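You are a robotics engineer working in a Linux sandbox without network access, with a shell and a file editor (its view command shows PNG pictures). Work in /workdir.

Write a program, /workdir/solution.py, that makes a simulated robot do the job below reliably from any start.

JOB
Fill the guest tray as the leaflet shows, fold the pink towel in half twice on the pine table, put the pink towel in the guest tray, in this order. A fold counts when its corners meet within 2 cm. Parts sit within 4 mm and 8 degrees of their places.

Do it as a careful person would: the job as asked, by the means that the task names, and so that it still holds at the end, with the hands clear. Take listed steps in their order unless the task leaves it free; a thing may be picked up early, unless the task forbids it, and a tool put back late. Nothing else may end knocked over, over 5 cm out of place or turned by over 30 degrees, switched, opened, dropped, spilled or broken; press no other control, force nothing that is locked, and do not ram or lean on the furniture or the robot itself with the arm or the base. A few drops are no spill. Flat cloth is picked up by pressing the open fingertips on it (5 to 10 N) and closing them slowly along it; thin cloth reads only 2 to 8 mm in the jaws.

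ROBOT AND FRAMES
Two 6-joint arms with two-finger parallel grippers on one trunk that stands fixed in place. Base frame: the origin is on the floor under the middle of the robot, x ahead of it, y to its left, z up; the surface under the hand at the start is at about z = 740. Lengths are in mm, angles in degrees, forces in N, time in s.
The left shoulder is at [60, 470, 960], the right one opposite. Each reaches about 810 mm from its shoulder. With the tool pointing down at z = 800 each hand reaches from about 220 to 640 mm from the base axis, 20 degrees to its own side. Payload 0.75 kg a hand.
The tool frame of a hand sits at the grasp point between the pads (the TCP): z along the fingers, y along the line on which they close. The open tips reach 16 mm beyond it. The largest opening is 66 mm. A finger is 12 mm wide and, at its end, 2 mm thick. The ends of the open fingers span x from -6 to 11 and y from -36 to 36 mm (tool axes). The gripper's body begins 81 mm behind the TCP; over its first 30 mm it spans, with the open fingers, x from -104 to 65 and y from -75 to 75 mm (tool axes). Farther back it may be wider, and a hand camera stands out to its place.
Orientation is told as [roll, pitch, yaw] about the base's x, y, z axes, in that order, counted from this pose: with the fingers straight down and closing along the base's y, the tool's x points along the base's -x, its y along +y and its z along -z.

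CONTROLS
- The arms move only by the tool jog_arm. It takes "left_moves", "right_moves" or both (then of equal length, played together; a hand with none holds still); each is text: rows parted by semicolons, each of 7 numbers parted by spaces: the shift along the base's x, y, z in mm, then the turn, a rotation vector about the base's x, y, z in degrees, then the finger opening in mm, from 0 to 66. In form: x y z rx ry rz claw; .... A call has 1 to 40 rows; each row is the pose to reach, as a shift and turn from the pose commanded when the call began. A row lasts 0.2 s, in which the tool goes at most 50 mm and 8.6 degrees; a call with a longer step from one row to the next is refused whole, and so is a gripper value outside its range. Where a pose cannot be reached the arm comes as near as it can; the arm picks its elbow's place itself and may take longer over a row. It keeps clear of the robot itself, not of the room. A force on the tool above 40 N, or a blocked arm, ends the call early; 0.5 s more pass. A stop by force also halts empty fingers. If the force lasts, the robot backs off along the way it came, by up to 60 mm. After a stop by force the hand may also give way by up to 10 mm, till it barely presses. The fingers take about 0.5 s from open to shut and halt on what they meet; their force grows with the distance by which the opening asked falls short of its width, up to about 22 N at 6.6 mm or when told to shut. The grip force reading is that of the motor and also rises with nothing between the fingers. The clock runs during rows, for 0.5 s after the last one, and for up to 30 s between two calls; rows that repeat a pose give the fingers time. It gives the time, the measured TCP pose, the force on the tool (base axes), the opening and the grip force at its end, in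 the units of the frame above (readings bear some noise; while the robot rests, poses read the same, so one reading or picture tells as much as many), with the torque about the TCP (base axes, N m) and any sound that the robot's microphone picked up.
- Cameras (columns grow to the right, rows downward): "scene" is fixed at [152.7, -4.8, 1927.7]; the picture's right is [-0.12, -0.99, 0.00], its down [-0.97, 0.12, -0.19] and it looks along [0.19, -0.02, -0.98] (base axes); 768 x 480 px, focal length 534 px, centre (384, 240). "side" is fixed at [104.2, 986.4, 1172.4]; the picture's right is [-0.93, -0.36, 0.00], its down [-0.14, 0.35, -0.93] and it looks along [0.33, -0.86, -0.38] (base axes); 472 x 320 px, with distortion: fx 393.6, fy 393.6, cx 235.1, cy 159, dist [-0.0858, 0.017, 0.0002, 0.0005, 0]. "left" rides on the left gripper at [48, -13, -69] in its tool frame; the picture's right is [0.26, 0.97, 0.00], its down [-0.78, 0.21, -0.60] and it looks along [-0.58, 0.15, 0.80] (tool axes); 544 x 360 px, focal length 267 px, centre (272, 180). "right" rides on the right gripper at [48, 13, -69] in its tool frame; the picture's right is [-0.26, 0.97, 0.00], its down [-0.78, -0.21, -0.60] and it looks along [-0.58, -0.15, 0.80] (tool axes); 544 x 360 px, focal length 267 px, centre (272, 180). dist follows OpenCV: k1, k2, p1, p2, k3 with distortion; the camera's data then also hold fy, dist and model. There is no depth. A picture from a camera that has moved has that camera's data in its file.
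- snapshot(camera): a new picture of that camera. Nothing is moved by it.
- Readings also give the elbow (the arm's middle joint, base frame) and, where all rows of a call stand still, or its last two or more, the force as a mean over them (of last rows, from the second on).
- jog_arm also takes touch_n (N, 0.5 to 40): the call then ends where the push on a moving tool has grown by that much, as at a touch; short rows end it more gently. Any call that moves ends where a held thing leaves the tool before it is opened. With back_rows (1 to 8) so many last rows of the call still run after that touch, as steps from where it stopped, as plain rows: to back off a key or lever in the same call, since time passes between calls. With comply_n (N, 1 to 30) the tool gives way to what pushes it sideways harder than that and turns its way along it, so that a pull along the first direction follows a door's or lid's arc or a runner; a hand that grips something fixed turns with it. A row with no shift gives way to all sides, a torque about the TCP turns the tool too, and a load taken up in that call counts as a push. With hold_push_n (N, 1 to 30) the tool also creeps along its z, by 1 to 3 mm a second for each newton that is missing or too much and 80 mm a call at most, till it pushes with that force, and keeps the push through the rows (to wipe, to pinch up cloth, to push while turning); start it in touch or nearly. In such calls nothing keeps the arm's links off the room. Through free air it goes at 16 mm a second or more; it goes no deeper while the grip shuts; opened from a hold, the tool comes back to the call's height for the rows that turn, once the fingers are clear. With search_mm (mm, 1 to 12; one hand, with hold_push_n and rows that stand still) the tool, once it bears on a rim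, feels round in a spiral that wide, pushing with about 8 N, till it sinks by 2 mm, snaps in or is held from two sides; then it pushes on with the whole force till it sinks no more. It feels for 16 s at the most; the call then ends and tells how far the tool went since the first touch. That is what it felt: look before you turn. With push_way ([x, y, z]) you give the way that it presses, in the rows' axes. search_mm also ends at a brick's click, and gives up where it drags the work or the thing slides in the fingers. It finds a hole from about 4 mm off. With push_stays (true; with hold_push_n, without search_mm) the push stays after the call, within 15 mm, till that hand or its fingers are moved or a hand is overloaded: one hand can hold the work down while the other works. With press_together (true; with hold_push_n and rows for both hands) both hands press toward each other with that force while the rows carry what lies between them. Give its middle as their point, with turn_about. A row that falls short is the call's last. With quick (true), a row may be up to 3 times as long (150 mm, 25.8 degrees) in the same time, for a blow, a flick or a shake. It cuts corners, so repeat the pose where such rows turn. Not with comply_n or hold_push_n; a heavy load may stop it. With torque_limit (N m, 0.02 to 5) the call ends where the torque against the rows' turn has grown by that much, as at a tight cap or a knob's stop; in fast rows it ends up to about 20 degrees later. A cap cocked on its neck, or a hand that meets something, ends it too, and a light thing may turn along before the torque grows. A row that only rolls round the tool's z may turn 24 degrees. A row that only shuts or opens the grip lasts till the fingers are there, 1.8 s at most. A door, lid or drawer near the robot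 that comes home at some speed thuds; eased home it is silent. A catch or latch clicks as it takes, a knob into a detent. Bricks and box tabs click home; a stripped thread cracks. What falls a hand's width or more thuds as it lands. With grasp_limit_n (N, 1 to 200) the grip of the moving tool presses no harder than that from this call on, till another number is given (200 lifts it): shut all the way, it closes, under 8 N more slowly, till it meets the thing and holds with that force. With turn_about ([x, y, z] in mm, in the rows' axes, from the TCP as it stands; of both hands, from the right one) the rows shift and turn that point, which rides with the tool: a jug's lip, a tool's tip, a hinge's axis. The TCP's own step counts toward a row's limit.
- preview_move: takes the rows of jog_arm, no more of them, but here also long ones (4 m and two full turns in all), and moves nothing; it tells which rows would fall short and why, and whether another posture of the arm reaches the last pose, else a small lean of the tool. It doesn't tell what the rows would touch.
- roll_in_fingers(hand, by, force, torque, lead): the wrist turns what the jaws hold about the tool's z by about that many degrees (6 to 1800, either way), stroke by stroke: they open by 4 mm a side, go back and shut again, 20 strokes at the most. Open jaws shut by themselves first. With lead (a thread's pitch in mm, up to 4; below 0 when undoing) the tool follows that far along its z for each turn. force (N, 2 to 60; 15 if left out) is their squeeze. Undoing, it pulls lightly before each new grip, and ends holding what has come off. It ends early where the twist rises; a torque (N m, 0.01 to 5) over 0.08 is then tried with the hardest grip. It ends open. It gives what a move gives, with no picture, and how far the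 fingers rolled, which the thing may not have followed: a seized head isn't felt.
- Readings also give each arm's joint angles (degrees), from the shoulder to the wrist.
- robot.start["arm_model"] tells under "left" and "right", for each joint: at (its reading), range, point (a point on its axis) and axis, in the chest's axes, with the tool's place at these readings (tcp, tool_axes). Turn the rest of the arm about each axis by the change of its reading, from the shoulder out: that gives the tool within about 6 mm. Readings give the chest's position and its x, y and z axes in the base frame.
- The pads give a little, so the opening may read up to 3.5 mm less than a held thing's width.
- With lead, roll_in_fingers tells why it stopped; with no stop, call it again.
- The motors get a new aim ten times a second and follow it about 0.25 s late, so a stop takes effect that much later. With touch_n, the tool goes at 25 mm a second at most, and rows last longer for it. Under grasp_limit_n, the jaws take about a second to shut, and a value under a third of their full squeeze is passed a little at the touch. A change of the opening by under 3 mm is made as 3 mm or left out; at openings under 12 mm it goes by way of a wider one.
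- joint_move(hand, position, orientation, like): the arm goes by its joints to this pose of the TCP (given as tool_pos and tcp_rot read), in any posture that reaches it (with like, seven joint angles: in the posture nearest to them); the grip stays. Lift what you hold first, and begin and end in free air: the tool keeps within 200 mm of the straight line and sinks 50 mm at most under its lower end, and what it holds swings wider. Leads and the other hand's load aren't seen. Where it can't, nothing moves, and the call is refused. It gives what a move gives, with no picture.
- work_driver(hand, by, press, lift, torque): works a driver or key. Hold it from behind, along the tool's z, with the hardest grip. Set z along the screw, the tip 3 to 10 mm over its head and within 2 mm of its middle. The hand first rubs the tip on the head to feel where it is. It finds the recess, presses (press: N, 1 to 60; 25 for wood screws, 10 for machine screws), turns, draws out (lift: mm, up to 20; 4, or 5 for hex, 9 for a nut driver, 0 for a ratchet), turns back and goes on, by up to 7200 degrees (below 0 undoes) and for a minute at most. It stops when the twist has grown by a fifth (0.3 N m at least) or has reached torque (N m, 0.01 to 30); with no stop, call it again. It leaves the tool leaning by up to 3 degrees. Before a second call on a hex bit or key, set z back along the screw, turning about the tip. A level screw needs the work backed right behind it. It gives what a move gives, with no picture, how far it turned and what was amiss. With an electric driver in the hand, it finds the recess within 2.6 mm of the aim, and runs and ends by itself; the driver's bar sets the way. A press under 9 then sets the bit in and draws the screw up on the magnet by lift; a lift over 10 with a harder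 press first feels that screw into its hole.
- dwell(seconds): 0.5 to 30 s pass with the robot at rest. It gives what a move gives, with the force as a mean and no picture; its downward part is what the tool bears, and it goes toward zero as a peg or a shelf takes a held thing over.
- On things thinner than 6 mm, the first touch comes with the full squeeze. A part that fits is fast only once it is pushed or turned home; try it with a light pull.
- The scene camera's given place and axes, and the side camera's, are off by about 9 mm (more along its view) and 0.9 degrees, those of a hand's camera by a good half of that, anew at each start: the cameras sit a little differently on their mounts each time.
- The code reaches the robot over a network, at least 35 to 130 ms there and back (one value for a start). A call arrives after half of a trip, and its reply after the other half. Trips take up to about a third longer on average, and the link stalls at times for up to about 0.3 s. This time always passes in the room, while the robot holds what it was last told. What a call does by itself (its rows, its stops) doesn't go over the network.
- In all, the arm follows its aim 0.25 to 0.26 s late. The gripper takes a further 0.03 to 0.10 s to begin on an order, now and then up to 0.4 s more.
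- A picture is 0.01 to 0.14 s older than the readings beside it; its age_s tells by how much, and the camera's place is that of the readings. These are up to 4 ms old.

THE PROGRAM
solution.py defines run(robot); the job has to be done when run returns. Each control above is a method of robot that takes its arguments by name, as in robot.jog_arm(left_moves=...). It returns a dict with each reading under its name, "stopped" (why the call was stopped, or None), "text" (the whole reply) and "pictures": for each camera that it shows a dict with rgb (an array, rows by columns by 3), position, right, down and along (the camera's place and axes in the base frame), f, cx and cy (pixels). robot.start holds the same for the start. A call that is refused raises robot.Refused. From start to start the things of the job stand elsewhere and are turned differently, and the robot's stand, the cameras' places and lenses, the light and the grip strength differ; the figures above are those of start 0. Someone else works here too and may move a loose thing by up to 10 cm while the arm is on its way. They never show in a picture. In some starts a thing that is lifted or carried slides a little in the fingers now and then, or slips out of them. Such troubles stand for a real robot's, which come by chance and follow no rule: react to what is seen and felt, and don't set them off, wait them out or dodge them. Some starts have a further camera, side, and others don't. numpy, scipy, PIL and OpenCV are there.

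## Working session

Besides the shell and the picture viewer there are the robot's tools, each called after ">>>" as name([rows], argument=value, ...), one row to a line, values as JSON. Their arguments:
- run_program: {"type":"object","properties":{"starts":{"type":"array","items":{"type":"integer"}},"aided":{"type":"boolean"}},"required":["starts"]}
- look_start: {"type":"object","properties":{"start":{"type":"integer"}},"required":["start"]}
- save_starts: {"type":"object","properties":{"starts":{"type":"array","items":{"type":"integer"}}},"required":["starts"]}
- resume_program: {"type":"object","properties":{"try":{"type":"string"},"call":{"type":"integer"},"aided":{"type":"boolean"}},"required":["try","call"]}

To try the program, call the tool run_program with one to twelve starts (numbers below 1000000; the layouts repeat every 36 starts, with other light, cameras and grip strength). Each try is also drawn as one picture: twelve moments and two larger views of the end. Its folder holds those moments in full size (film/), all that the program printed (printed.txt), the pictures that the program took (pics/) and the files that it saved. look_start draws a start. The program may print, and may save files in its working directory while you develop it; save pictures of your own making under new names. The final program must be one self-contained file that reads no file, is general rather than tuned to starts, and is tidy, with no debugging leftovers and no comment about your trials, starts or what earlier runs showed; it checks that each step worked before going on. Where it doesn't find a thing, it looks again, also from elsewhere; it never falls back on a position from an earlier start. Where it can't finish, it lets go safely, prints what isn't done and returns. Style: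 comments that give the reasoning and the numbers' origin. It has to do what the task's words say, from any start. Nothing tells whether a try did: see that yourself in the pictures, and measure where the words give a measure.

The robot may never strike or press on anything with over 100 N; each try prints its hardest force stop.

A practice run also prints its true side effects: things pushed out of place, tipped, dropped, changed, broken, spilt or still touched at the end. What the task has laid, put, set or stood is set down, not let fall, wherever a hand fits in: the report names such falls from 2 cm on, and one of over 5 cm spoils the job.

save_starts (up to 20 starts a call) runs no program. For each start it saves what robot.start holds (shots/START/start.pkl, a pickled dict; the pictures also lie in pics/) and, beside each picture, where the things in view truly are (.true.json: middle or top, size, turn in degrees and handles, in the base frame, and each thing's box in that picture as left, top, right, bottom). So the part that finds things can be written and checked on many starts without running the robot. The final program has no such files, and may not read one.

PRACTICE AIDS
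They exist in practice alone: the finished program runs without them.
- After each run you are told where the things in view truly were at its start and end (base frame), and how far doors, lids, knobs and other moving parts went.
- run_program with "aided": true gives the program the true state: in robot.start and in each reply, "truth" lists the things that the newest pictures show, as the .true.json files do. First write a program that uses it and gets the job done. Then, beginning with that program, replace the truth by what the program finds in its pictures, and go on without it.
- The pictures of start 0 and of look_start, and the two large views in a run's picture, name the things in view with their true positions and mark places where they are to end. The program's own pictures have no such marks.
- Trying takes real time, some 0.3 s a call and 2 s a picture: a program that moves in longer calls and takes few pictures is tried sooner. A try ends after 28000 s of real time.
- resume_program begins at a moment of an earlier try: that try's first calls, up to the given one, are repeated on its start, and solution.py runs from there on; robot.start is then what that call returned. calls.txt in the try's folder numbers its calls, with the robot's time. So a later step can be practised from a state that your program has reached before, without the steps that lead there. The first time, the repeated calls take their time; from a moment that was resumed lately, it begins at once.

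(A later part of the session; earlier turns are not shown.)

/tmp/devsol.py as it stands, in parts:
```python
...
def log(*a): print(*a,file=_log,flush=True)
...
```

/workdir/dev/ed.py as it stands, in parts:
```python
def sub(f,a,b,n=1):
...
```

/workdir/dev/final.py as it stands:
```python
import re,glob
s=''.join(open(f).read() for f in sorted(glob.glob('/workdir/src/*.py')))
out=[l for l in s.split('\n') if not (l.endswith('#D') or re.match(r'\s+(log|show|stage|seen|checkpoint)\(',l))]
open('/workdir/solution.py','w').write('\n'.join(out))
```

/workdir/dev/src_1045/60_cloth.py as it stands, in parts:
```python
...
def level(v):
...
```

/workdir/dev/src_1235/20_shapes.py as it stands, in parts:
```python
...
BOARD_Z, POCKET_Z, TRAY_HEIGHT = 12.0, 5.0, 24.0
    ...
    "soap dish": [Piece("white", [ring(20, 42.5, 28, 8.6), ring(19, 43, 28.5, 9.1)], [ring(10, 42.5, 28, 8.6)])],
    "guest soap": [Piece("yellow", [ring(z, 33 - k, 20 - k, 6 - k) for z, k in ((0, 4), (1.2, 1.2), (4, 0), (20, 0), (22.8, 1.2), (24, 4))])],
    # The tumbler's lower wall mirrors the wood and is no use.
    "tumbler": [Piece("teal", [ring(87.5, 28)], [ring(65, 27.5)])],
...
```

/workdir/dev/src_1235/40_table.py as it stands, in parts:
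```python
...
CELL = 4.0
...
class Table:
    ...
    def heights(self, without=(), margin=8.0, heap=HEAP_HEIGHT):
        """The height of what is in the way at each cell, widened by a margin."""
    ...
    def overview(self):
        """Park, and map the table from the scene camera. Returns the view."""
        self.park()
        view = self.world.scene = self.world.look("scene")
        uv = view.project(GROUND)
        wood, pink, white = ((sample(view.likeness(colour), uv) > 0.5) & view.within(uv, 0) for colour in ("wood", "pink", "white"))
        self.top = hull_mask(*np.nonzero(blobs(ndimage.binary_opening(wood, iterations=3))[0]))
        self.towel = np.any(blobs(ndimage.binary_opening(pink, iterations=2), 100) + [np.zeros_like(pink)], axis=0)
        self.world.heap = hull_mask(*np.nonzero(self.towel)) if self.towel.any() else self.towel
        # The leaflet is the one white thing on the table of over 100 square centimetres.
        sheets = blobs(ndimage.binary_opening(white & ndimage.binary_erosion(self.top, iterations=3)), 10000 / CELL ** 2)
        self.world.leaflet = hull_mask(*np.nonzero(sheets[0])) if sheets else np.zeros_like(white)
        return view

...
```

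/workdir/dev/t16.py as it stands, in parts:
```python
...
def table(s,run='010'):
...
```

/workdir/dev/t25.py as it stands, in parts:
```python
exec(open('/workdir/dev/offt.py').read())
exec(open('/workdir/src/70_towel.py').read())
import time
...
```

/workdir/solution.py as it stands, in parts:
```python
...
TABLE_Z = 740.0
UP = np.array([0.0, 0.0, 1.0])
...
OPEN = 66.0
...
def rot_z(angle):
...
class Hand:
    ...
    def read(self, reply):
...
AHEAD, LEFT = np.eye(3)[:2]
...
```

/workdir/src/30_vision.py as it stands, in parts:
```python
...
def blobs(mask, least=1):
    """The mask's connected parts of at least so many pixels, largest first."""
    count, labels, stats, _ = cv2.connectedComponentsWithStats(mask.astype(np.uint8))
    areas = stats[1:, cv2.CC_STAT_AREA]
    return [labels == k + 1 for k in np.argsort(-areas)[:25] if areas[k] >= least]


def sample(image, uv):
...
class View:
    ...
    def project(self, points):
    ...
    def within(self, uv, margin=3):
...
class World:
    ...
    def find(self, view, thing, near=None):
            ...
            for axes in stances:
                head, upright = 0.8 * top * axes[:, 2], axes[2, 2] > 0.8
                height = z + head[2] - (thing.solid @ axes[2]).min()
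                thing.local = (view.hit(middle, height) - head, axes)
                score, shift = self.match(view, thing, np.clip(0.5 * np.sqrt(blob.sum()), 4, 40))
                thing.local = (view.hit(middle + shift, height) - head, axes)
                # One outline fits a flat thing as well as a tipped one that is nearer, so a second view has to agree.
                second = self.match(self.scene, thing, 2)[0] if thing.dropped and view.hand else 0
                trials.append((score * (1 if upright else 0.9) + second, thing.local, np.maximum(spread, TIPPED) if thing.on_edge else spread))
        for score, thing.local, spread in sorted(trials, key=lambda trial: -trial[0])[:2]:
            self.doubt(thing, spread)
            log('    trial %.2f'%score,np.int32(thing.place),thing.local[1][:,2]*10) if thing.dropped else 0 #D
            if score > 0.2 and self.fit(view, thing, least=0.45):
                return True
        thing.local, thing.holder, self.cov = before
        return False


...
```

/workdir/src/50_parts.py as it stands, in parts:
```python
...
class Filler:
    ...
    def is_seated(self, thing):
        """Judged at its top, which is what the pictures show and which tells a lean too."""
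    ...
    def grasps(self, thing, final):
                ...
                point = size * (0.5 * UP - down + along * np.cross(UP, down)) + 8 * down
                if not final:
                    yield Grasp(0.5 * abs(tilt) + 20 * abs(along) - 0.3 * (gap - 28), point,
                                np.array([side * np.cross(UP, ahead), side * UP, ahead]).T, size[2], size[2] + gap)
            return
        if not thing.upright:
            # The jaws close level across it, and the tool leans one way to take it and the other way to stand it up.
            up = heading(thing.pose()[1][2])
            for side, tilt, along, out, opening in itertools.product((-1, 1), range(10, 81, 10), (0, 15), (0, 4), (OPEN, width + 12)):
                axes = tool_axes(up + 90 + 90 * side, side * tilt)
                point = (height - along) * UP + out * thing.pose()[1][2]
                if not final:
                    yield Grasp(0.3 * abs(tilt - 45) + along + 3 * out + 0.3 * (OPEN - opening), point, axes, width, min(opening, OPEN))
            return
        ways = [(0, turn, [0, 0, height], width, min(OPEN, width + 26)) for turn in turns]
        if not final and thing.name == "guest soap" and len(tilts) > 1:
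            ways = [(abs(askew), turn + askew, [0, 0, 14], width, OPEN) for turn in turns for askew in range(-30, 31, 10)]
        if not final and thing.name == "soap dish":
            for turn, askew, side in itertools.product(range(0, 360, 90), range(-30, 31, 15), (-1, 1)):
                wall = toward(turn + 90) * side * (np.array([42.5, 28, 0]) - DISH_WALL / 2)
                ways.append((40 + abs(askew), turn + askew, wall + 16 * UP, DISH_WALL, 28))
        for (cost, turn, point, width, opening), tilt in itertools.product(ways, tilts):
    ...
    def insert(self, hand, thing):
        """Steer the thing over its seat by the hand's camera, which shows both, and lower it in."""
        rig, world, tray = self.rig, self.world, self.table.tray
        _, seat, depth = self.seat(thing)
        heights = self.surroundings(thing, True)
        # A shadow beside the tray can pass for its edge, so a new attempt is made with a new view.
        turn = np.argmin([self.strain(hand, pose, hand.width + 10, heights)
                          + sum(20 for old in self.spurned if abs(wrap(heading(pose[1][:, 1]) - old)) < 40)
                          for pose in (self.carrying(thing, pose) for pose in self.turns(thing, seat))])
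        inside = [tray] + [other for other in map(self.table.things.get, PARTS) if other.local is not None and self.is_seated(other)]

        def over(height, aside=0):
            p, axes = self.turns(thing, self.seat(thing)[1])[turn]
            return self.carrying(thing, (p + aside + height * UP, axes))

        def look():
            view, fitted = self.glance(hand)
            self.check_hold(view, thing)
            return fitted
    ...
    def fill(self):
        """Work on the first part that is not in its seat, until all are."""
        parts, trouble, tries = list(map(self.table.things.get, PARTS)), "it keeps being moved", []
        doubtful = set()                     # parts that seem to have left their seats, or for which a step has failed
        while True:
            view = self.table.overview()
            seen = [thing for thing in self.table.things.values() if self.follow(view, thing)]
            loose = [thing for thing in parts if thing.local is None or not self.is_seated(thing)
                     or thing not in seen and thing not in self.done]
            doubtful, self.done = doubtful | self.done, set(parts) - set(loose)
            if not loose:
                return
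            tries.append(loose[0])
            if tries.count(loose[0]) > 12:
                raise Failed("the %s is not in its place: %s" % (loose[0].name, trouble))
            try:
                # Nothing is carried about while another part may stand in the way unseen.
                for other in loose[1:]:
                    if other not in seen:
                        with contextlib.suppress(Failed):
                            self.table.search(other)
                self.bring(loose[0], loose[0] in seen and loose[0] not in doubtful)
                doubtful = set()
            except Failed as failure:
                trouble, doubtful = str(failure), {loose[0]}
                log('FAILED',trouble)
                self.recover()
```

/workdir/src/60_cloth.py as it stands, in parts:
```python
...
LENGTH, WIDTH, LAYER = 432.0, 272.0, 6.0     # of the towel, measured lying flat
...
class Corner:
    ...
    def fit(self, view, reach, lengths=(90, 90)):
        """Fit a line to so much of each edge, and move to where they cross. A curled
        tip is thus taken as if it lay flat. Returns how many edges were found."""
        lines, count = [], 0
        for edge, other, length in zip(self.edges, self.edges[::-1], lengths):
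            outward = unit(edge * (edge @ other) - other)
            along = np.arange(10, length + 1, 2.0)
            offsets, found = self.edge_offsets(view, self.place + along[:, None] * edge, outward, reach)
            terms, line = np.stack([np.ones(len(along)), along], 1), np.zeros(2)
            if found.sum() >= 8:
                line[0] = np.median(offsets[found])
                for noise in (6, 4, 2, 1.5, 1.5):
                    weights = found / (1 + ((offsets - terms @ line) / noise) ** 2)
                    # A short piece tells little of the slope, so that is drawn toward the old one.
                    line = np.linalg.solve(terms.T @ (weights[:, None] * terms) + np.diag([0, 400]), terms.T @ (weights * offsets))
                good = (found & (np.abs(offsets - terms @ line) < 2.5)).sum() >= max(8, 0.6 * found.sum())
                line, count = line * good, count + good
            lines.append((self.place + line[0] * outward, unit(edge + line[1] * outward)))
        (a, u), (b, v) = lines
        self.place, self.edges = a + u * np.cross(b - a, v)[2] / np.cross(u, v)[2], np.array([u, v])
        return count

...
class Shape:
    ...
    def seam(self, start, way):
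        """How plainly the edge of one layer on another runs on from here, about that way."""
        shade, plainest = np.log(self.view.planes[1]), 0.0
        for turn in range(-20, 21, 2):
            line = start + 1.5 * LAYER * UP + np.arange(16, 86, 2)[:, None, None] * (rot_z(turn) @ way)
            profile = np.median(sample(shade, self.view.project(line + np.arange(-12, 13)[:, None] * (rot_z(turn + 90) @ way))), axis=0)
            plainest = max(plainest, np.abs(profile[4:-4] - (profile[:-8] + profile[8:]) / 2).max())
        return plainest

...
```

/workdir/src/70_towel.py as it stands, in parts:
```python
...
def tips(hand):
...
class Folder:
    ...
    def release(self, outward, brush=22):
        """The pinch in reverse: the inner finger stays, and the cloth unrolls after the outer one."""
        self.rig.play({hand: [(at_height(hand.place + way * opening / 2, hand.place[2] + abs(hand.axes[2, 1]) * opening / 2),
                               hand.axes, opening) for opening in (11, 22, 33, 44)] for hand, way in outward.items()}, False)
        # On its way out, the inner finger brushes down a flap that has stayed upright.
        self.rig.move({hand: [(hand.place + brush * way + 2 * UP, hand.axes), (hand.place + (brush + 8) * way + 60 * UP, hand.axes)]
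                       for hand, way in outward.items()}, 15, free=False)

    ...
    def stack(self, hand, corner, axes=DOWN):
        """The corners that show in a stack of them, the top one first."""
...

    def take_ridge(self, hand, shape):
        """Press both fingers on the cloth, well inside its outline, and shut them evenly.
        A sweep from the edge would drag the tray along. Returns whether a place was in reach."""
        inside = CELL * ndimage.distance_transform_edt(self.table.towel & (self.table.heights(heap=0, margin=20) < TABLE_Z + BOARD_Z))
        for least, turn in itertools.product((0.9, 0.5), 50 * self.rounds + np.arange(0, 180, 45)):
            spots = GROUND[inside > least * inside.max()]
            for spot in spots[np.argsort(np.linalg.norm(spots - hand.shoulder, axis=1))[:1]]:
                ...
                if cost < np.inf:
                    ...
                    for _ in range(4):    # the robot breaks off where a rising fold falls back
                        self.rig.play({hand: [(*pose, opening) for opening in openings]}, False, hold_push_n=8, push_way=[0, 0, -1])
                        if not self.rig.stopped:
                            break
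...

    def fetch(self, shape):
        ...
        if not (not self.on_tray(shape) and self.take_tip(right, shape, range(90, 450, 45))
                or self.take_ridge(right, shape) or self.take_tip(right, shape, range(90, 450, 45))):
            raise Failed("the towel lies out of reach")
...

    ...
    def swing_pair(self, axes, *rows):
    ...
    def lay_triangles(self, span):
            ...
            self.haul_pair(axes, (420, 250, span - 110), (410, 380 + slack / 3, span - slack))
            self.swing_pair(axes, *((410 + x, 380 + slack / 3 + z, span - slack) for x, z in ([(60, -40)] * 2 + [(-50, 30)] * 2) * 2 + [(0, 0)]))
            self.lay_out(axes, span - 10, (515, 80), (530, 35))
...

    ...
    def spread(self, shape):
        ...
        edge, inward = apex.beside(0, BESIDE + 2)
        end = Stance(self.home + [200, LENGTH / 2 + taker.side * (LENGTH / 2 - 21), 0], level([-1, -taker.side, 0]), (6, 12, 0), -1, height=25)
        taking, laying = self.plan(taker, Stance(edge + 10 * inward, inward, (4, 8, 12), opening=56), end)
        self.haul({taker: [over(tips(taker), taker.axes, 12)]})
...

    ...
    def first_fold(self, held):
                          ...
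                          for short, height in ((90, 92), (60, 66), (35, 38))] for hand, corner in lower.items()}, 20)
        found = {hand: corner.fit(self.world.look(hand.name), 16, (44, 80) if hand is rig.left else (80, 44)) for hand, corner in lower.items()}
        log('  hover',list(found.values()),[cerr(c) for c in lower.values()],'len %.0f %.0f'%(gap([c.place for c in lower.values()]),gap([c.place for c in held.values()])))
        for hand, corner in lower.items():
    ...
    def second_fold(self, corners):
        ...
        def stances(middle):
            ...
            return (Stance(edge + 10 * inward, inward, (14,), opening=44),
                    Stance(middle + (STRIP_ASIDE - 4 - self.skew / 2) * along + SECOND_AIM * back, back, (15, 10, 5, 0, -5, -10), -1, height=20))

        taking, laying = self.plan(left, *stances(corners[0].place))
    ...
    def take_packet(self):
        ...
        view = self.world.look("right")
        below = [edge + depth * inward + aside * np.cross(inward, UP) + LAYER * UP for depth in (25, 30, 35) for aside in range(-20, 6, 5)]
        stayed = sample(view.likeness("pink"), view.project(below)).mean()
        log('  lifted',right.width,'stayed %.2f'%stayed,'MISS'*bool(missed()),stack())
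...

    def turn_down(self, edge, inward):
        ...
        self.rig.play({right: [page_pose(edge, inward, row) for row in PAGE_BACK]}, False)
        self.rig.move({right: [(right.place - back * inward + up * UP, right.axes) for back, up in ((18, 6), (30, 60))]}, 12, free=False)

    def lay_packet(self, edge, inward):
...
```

```bash
cd /workdir; cat > /tmp/e4.py <<'E'
exec(open('/workdir/dev/ed.py').read())
sub('20_shapes.py','''6 - k) for z, k in ((0, 4),''','''6 - k)
                                    for z, k in ((0, 4),''')
sub('30_vision.py','''+ second, thing.local, np.maximum(spread''','''+ second, thing.local,
                               np.maximum(spread''')
sub('40_table.py',''' & view.within(uv, 0) for colour in ("wood",''',''' & view.within(uv, 0)
                             for colour in ("wood",''')
sub('50_parts.py','''range(10, 81, 10), (0, 15), (0, 4), (OPEN, width + 12)):''','''range(10, 81, 10), (0, 15), (0, 4),
                                                                     (OPEN, width + 12)):''')
sub('50_parts.py','''0.3 * (OPEN - opening), point, axes''','''0.3 * (OPEN - opening),
                                point, axes''')
sub('50_parts.py','''PARTS) if other.local is not None and self.is_seated(other)]''','''PARTS)
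                           if other.local is not None and self.is_seated(other)]''')
sub('60_cloth.py','''np.diag([0, 400]), terms.T''','''np.diag([0, 400]),
                                           terms.T''')
sub('60_cloth.py','''            profile = np.median(sample(shade, self.view.project(line + np.arange(-12, 13)[:, None] * (rot_z(turn + 90) @ way))), axis=0)''','''            across = np.arange(-12, 13)[:, None] * (rot_z(turn + 90) @ way)
            profile = np.median(sample(shade, self.view.project(line + across)), axis=0)''')
f='70_towel.py'
sub(f,'''2 * UP, hand.axes), (hand.place + (brush + 8) * way + 60 * UP, hand.axes)]
                       for hand''','''2 * UP, hand.axes),
                              (hand.place + (brush + 8) * way + 60 * UP, hand.axes)] for hand''')
sub(f,'''        inside = CELL * ndimage.distance_transform_edt(self.table.towel & (self.table.heights(heap=0, margin=20) < TABLE_Z + BOARD_Z))''','''        low = self.table.heights(heap=0, margin=20) < TABLE_Z + BOARD_Z
        inside = CELL * ndimage.distance_transform_edt(self.table.towel & low)''')
sub(f,'''for opening in openings]}, False, hold_push_n=8''','''for opening in openings]}, False,
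                                      hold_push_n=8''')
sub(f,'''            self.swing_pair(axes, *((410 + x, 380 + slack / 3 + z, span - slack) for x, z in ([(60, -40)] * 2 + [(-50, 30)] * 2) * 2 + [(0, 0)]))''','''            shake = ([(60, -40)] * 2 + [(-50, 30)] * 2) * 2 + [(0, 0)]
            self.swing_pair(axes, *((410 + x, 380 + slack / 3 + z, span - slack) for x, z in shake))''')
sub(f,'''level([-1, -taker.side, 0]), (6, 12, 0)''','''level([-1, -taker.side, 0]),
                     (6, 12, 0)''')
sub(f,'''else (80, 44)) for hand, corner in lower.items()}''','''else (80, 44))
                 for hand, corner in lower.items()}''')
sub(f,'''SECOND_AIM * back, back, (15, 10''','''SECOND_AIM * back, back,
                           (15, 10''')
sub(f,'''+ LAYER * UP for depth in (25, 30, 35)''','''+ LAYER * UP
                 for depth in (25, 30, 35)''')
sub(f,'''(30, 60))]}, 12, free=False)''','''(30, 60))]},
                      12, free=False)''')
E
python3 /tmp/e4.py; python3 dev/final.py; python3 -m py_compile solution.py; cat > dev/names.py <<'E'
import ast,builtins,re
src=open('/workdir/solution.py').read(); t=ast.parse(src)
st={n.id for n in ast.walk(t) if isinstance(n,ast.Name) and isinstance(n.ctx,ast.Store)}|{n.name for n in ast.walk(t) if isinstance(n,(ast.FunctionDef,ast.ClassDef))}
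names=st|{a.arg for n in ast.walk(t) if isinstance(n,ast.arguments) for a in n.args+n.kwonlyargs+[x for x in (n.vararg,n.kwarg) if x]}|{(a.asname or a.name) for n in ast.walk(t) if isinstance(n,(ast.Import,ast.ImportFrom)) for a in n.names}|set(dir(builtins))|{n.name for n in ast.walk(t) if isinstance(n,ast.ExceptHandler)}
print('undefined',{n.id for n in ast.walk(t) if isinstance(n,ast.Name)}-names)
used={n.id for n in ast.walk(t) if isinstance(n,ast.Name) and isinstance(n.ctx,ast.Load)}|{n.attr for n in ast.walk(t) if isinstance(n,ast.Attribute) and isinstance(n.ctx,ast.Load)}
print('unused',(st|{n.attr for n in ast.walk(t) if isinstance(n,ast.Attribute)})-used)
for f in ast.walk(t):
    if isinstance(f,ast.FunctionDef):
        u={n.id for n in ast.walk(f) if isinstance(n,ast.Name) and isinstance(n.ctx,ast.Store)}|{a.arg for a in f.args.args}
        u-={n.id for n in ast.walk(f) if isinstance(n,ast.Name) and isinstance(n.ctx,ast.Load)}|{'_','self'}
        if u: print(f.name,u)
E
python3 dev/names.py; sed -n '/^# Spreading, folding/,/^def tips/p' solution.py; sed -n '/# ---- folding/,$p' solution.py
```

```text
undefined set()
unused {'__init__', 'run', '_'}
blobs {'count'}
take_ridge {'shape'}
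# Spreading, folding and stowing the towel
# --------------------------------------------------------------------------

TIPS = np.array([2.5, 0.0, TIP])         # the middle between the fingertips, in tool axes
# The towel is strung out along this x, from where it hangs to where the left hand ends.
STRING_X, HANG_Y, STRING_END = 390.0, -10.0, 480.0
# How far inside a tip or an edge the inner finger pins the cloth. Less slips out.
STRIP_DEPTH, EDGE_DEPTH, TIP_DEPTH = 36.0, 38.0, 40.0
# How far along an edge from its corner one layer is held, the strip, and the packet. Held nearer
# to its middle, the cloth hangs straighter, but its corners droop and are tucked in.
BESIDE, STRIP_ASIDE, ASIDE = 20.0, 40.0, 43.0
# A pinched edge unrolls when it is let go. These are the aims that make its corner fall on the one below, by
# measurement: how far inside that one and to its left for each hand in the first fold, and inside it in the second.
FIRST_AIM, SECOND_AIM = {"left": (33, 1), "right": (30, -6)}, 27
# How far the second fold's arch bows aside. Less turns a corner in, and more pleats the top layer.
SWAY = 38.0
# The pinch of the packet, told for one corner of the outer fingertip: how far inside the edge and how high it
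# is, the opening, and the tool's lean, tilt and yaw. An edge clings to the tip that pushes it, and pushed along
# the table it would crumple. So the tip goes the way of a page being turned, toward the waiting inner finger.
PAGE_PUSH = [(depth, 1, OPEN, 24, 0, 8) for depth in (-20, -20, -20, -20, -20, -13, -6, 0, 5, 9, 9)]
# The lowest layer lies only on the very end of the tip. Tilting about the one corner puts the other 6 mm over it.
PAGE_TURN = [(11, 10, 60, 20, 0, 10), (14, 20, 55, 15, 0, 12), (19, 28, 50, 12, 3, 14), (25, 32, 45, 10, 10, 16),
             (29, 33, 42, 10, 18, 16), (31, 34, 40, 10, 26, 16), (32, 34, 38, 10, 35, 14), (32, 34, 35, 10, 35, 7),
             (32, 34, 30, 10, 35, 0), (33, 34, 22, 10, 35, 0), *((34, 34, opening, 10, 35, 0) for opening in (14, 5, 0, 0))]
PAGE_BACK = [(*row, 10, 35, 0) for row in ((33, 35, 10), (30, 35, 22), (24, 33, 36), (15, 28, 48), (7, 24, 56))]
HANG_LEAN = 28
MEET = 20.0                              # the job's measure for a fold


def tips(hand):
    # ---- folding

    def home_corners(self):
        """The two near corners as they are meant to lie."""
        return {self.rig.right: Corner(self.home, [LEFT, AHEAD], LAYER),
                self.rig.left: Corner(self.home + LENGTH * LEFT, [AHEAD, -LEFT], LAYER)}

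    @staticmethod
    def near_edge(hand, corner):
        """Where a hand holds the near edge beside its corner, and the way into the cloth there."""
        return corner.beside(0 if hand.side < 0 else 1, BESIDE)

    def landing(self, hand, corner):
        """Where a hand lets go of a corner, so that it falls on this one."""
        edge, inward = self.near_edge(hand, corner)
        inside, leftward = FIRST_AIM[hand.name]
        return Stance(edge + inside * inward + leftward * LEFT, inward, (-15, -10), height=16)

    def first_stances(self, hand, corner):
        edge, inward = self.near_edge(hand, corner)
        return Stance(edge + 14 * inward, inward, (5, 9), opening=48), self.landing(hand, self.home_corners()[hand])

    def first_fold(self, held):
        """Pick the towel up by the corners of a long edge, lay half of it down, and bring
        those corners back onto the other two. That makes a strip along y."""
        rig = self.rig
        plans = {hand: self.plan(hand, *self.first_stances(hand, corner)) for hand, corner in held.items()}
        seen = {hand: corner.place for hand, corner in held.items()}
        self.inspect({hand: (corner, plans[hand][0]) for hand, corner in held.items()})
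        self.pinch({hand: (*self.near_edge(hand, corner), plans[hand][0]) for hand, corner in held.items()}, EDGE_DEPTH, 48)
        axes, span = {hand: plans[hand][1] for hand in rig.hands}, norm(tips(rig.left) - tips(rig.right)) - 10
        for _ in range(3):
            self.lay_out(axes, span, (495, 100))
            shape, lower = Shape(self.world.look("scene")), self.home_corners()
            flat = [shape.has(corner, 45) or shape.hides(corner) for corner in lower.values()]
            if all(flat) and self.long_edge(lower):
                break
        else:
            raise Failed("the towel does not hang flat")
        for hand in rig.hands:    # the scene camera errs here as it did at the corners now held
            lower[hand].place = lower[hand].place + held[hand].place - seen[hand]
        # The hands stop short, where the lower corners still show, since those may have been dragged.
        self.haul({hand: [over(self.landing(hand, corner).spot + short * AHEAD, axes[hand], height)
                          for short, height in ((90, 92), (60, 66), (35, 38))] for hand, corner in lower.items()}, 20)
        found = {hand: corner.fit(self.world.look(hand.name), 16, (44, 80) if hand is rig.left else (80, 44))
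                 for hand, corner in lower.items()}
        for hand, corner in lower.items():
            # A side edge may lie outside the picture. But the lower corners are as far apart as the upper ones were.
            along = corner.place - lower[self.partner(hand)].place
            if found[hand] < found[self.partner(hand)]:
                corner.place = corner.place + (gap([other.place for other in held.values()]) - norm(along)) * unit(along)
        ends = {hand: self.landing(hand, corner) for hand, corner in lower.items()}
        self.haul({hand: [over(end.spot, axes[hand], end.height + more) for more in (10, 0)] for hand, end in ends.items()}, 12)
        self.release({hand: -end.inward for hand, end in ends.items()})
        self.lowest = lower[rig.right]

    def turn_over(self, hand, goal):
        """Swing the held end of the strip through an arch, a little lower than half the strip is long.
        The arch bows toward the strip's folded side; on a straight way, that side would be turned in."""
        start, path = tips(hand), []
        for t in np.linspace(0, 1, 15)[1:]:
            done = (1 - np.cos(np.pi * t)) / 4 + t / 2
            spot = start + done * (goal[0] + goal[1] @ TIPS - start) + SWAY * np.sin(np.pi * t) * AHEAD
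            path.append(over(spot, hand.between(hand.pose(), goal, done)[1], 150 * np.sin(np.pi * t) + 20 + 16 * t))
        self.rig.play({hand: path}, False)
        self.check(hand)

    def second_fold(self, corners):
        """The left end goes onto the right one. Only the left hand reaches both."""
        left, right = self.rig.hands
        self.second = self.stack(right, corners[0])[0]
        self.demand([self.lowest.place, self.second], MEET)
        self.table.park(right)

        def stances(middle):
            # The inner layer has the shorter way round the fold and comes out 15 mm longer. Each end gets half of that.
            (edge, inward), (along, back) = corners[3].beside(0, STRIP_ASIDE), self.lowest.edges[::-1]
            return (Stance(edge + 10 * inward, inward, (14,), opening=44),
                    Stance(middle + (STRIP_ASIDE - 4 - self.skew / 2) * along + SECOND_AIM * back, back,
                           (15, 10, 5, 0, -5, -10), -1, height=20))

        taking, laying = self.plan(left, *stances(corners[0].place))
        middle = self.stack(left, corners[0], laying).mean(0)
        ends = self.stack(left, corners[3], taking)
        self.skew = (ends[0] - ends[3]) @ corners[3].edges[0]
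        self.demand(ends, MEET)
        source, target = stances(middle)
        taking, laying = self.plan(left, source, target)
        self.pinch({left: (*corners[3].beside(0, STRIP_ASIDE), taking)}, STRIP_DEPTH, STRIP_DEPTH + 14, 5)
        self.turn_over(left, over(target.spot, laying, 0))
        self.haul({left: [over(target.spot, laying, target.height)]}, 8)
        self.release({left: -target.inward}, 28)

    # ---- stowing

    def open_end(self):
        """Where the packet is taken, and the way into it, turned as far as the wrist needs."""
        edge, heights = self.lowest.place + ASIDE * self.lowest.edges[1] - 3 * LEFT, self.table.heights(heap=0)
        for angle in min(heading(self.lowest.edges[0]), 95) - np.arange(0, 16, 3):
            poses = [page_pose(edge, toward(angle), row) for row in (PAGE_PUSH[0], PAGE_TURN[1])]
            if all(self.strain(self.rig.right, pose[:2], pose[2], heights) < np.inf for pose in poses):
                return edge, toward(angle)
        raise Spoilt("it lies out of the right hand's reach")

    def take_packet(self):
        """Get all four layers of the open end between the right hand's fingers, and let the packet hang."""
        rig, right = self.rig, self.rig.right
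        edge, inward = self.open_end()
        push = [page_pose(edge, inward, row) for row in PAGE_PUSH]
        self.table.travel({right: (*raised(push[0], 45), OPEN)}, 20)
        rig.approach(right, raised(push[0], 3))
        # The tip has to meet the lowest layer, 6 mm thick, so it is pressed on the table.
        rig.play({right: push}, False, hold_push_n=3, push_way=[0, 0, -1])
        edge = edge + (right.place[2] - push[-1][0][2] + 1) * UP
        rig.play({right: [page_pose(edge, inward, row) for row in PAGE_TURN]}, False)
        self.check(right)
        self.haul({right: [page_held(edge, inward, 25, 56, 14)]}, 20)
        # With the end lifted, the table shows where it lay, unless a layer has stayed there.
        view = self.world.look("right")
        below = [edge + depth * inward + aside * np.cross(inward, UP) + LAYER * UP
                 for depth in (25, 30, 35) for aside in range(-20, 6, 5)]
        stayed = sample(view.likeness("pink"), view.project(below)).mean()
        # Four layers read 8 to 9 mm, and more if one is doubled back.
        if stayed > 0.35 or right.width > 9.7:
            self.haul({right: [page_held(edge, inward, 0, 0, 10)]}, 12)
            self.turn_down(edge, inward)
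            raise Spoilt("its layers did not come evenly between the fingers")
        self.haul({right: [page_held(edge, inward, 100, 228)]}, 22)

    def turn_down(self, edge, inward):
        """Let the held end fall back after the outer finger, and draw the hand off."""
        right = self.rig.right
        self.rig.play({right: [page_pose(edge, inward, row) for row in PAGE_BACK]}, False)
        self.rig.move({right: [(right.place - back * inward + up * UP, right.axes) for back, up in ((18, 6), (30, 60))]},
                      12, free=False)

    def lay_packet(self, edge, inward):
        """Lay the hanging packet down briskly, fold first, so that its open end comes to lie at this edge."""
        right = self.rig.right
        # Held off its middle, it hangs askew. So the sweep begins further to the right.
        aside = 20 * np.cross(inward, UP)
        # The hand draws back as fast as it sinks, and drags the packet a little. Slack would rise in a hump.
        sweep = [page_held(edge + share * aside, inward, further, higher) for further, higher, share
                 in ((185, 223, 1), (140, 163, 1), (95, 118, 0.7), (65, 83, 0.4), (45, 58, 0.2))]
        self.haul({right: sweep[:1]}, 22)
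        self.rig.robot.dwell(seconds=1)
        self.rig.play({right: sweep[1:]}, False, quick=True)
        self.haul({right: [page_held(edge, inward, 5, 20, 16), page_held(edge, inward, 0, 0, 10)]}, 20)
        self.turn_down(edge, inward)

    def stow(self, shape, corner):
        """Take the packet by its open end, which locks the corners together, and lay it along the bay."""
        if shape.creased(TABLE_Z + 4 * LAYER):
            raise Spoilt("a corner is turned back")
        shown = self.stack(self.rig.right, corner)
        third = shown[0] + self.skew * corner.edges[1] - 6 * corner.edges[0]
        self.demand([self.lowest.place, self.second, third, *shown], MEET)
        self.take_packet()
        place, axes = self.table.tray.pose()
        # The end falls 4 mm beyond its aim.
        self.lay_packet(place + axes @ (TOWEL_BAY[0] + [4 - LENGTH / 4, WIDTH / 4 - 2 - ASIDE, 1]), level(axes[:, 0]))

    # ---- judging, and the next step

    @staticmethod
    def long_edge(corners):
        one, other = corners.values()
        return bool(one and other) and abs(norm(one.place - other.place) - LENGTH) < 28

    @staticmethod
    def measures(shape, corners, length, width):
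        """Whether the towel lies as a rectangle of this size along y and x, with all four corners."""
        if None in corners:
            return False
        sides = [norm(corners[k].place - corners[k - 1].place) for k in range(4)]
        return (max(abs(sides[0] - length), abs(sides[2] - length) - 15, abs(sides[1] - width), abs(sides[3] - width)) < 22
                and 0.93 < shape.area / (length * width) < 1.2)

    def check_stowed(self, shape):
        """It has to lie within the bay's walls, with its corners together."""
        place, axes = self.table.tray.pose()
        inside = ((shape.outline - place) @ axes - TOWEL_BAY[0])[:, :2]
        if ((np.abs(inside) > TOWEL_BAY[1] + 12).any() or not 0.9 < shape.area / (LENGTH * WIDTH / 4) < 1.4
                or shape.creased(TABLE_Z + POCKET_Z + 4 * LAYER)):
            raise Spoilt("it does not lie flat in the tray")
        near = inside[(inside @ [-1, 1]).argmax()]
        corner = Corner(place + axes @ (TOWEL_BAY[0] + [*near, 0]), [level(axes[:, 0]), level(-axes[:, 1])], 4 * LAYER)
        self.demand(self.stack(self.rig.right, corner, tool_axes(heading(axes[:, 0]))), MEET)

    def step(self, shape):
        """Do what comes next for the towel as it lies. Returns whether the work is done."""
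        left, right = self.rig.hands
        corners = shape.corners(LAYER * 2 ** min(self.folds, 2))
        if self.mishaps > 2:                 # as it lies, it is no use trying again
            corners = [None] * 4
        near = {right: corners[0], left: corners[3]}
        if self.folds == 3 and self.mishaps <= 2:
            self.check_stowed(shape)
            return True
        if self.folds == 2 and self.measures(shape, corners, LENGTH / 2 + 8, WIDTH / 2 + 8):
            self.stow(shape, corners[0])
            self.folds = 3
        elif self.folds == 1 and self.measures(shape, corners, LENGTH, WIDTH / 2 + 4):
            self.second_fold(corners)
            self.folds = 2
        elif (shape.area > 0.7 * LENGTH * WIDTH and self.long_edge(near)
              and all(self.choose(hand, *self.first_stances(hand, corner))[0] < np.inf for hand, corner in near.items())):
            self.folds = 0
            self.first_fold(near)
            self.folds = 1
        else:
            self.spread(shape)
        return False

    def recover(self):
        """After a mishap: lay down what is still held."""
        for hand in self.rig.hands:
            if hand.opening == 0 and hand.width < 1.0:
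                self.rig.grip({hand: 40})
                self.rig.move({hand: [raised(hand.pose(), 50)]}, 20)
        holding = [hand for hand in self.rig.hands if hand.opening == 0]
        for hand in holding:
            high = tips(hand)[2] > TABLE_Z + 70
            if high:
                self.put_down(hand, np.array([STRING_X + 30, 150 + 130 * hand.side, TABLE_Z]))
            else:
                self.rig.move({hand: [over(tips(hand), hand.axes, 8)]}, 10, free=False)
                self.release({hand: level(self.centre - tips(hand)) * -1})

    def find(self):
        """The towel's shape as the scene camera shows it, or else a hand's."""
        view = self.table.overview()
        self.table.follow(view, self.table.tray)
        for view in itertools.chain([view], self.table.tour()):
            with contextlib.suppress(Failed):
                return Shape(view)
        raise Failed("the towel is not to be seen")

    def work(self):
        trouble = "it does not come to lie as it should"
        for self.rounds in range(60):
            shape = self.find()
            self.centre = shape.outline.mean(0)
            try:
                if self.step(shape):
                    return
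                self.mishaps = 0
            except Failed as failure:
                trouble, self.mishaps = str(failure), 3 if isinstance(failure, Spoilt) else (self.mishaps + 1) % 4
                with contextlib.suppress(Failed):
                    self.recover()
        raise Failed("the towel is not %s: %s" % ("folded" if self.folds < 2 else "in the tray", trouble))


# --------------------------------------------------------------------------
# The job
# --------------------------------------------------------------------------

def run(robot):
    table = Table(robot)
    filler, folder = Filler(table), Folder(table)
    nothing = "the tray is not filled, and the towel is neither folded nor in the tray"
    # The last step only looks, unless the towel has disturbed a part.
    for step, worker, undone in ((table.survey, filler, nothing), (filler.fill, filler, nothing),
                                 (folder.work, folder, "the towel does not lie folded in the tray"),
                                 (filler.fill, filler, "a part has left its place in the tray")):
        try:
            step()
        except Failed as failure:
            with contextlib.suppress(Failed):
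                worker.recover()
                table.park()
            print("Not done: %s (%s)." % (undone, failure))
            return
    print("Done: the tray is filled, and the folded towel lies in it.")
```

```bash
cd /workdir; cat > /tmp/e5.py <<'E'
exec(open('/workdir/dev/ed.py').read())
sub('30_vision.py','count, labels, stats, _ =','_, labels, stats, _ =')
f='70_towel.py'
sub(f,'def take_ridge(self, hand, shape):','def take_ridge(self, hand):')
sub(f,'self.take_ridge(right, shape)','self.take_ridge(right)')
sub(f,"                log('FAILED',trouble)\n","                log('FAILED',trouble)\n                print(\"Going on with the towel: %s.\" % trouble)\n")
sub('50_parts.py',"                log('FAILED',trouble)\n","                log('FAILED',trouble)\n                print(\"Going on with the tray: %s.\" % trouble)\n")
sub(f,'''            high = tips(hand)[2] > TABLE_Z + 70
            if high:''','''            if tips(hand)[2] > TABLE_Z + 70:''')
sub(f,'level(self.centre - tips(hand)) * -1','level(tips(hand) - self.centre)')
sub(f,'''        shown = self.stack(self.rig.right, corner)
        third =''','''        shown = self.stack(self.rig.right, corner)
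        # The third layer's corner is hidden; it lies some 6 mm further out than the top one.
        third =''')
sub(f,'''        """Where the packet is taken, and the way into it, turned as far as the wrist needs."""
''','''        """Where the packet is taken, and the way into it, turned as far as the wrist needs. The edge
        that the finger meets is the rounded rim, half a layer outside the fitted one."""
''')
sub(f,'self.lowest.edges[1] - 3 * LEFT,','self.lowest.edges[1] - LAYER / 2 * LEFT,')
E
python3 /tmp/e5.py; python3 dev/final.py; python3 -m py_compile solution.py; python3 dev/names.py; cp solution.py dev/final_B.py; cp -r src dev/src_1320
```

```text
undefined set()
unused {'_', 'run', '__init__'}
```

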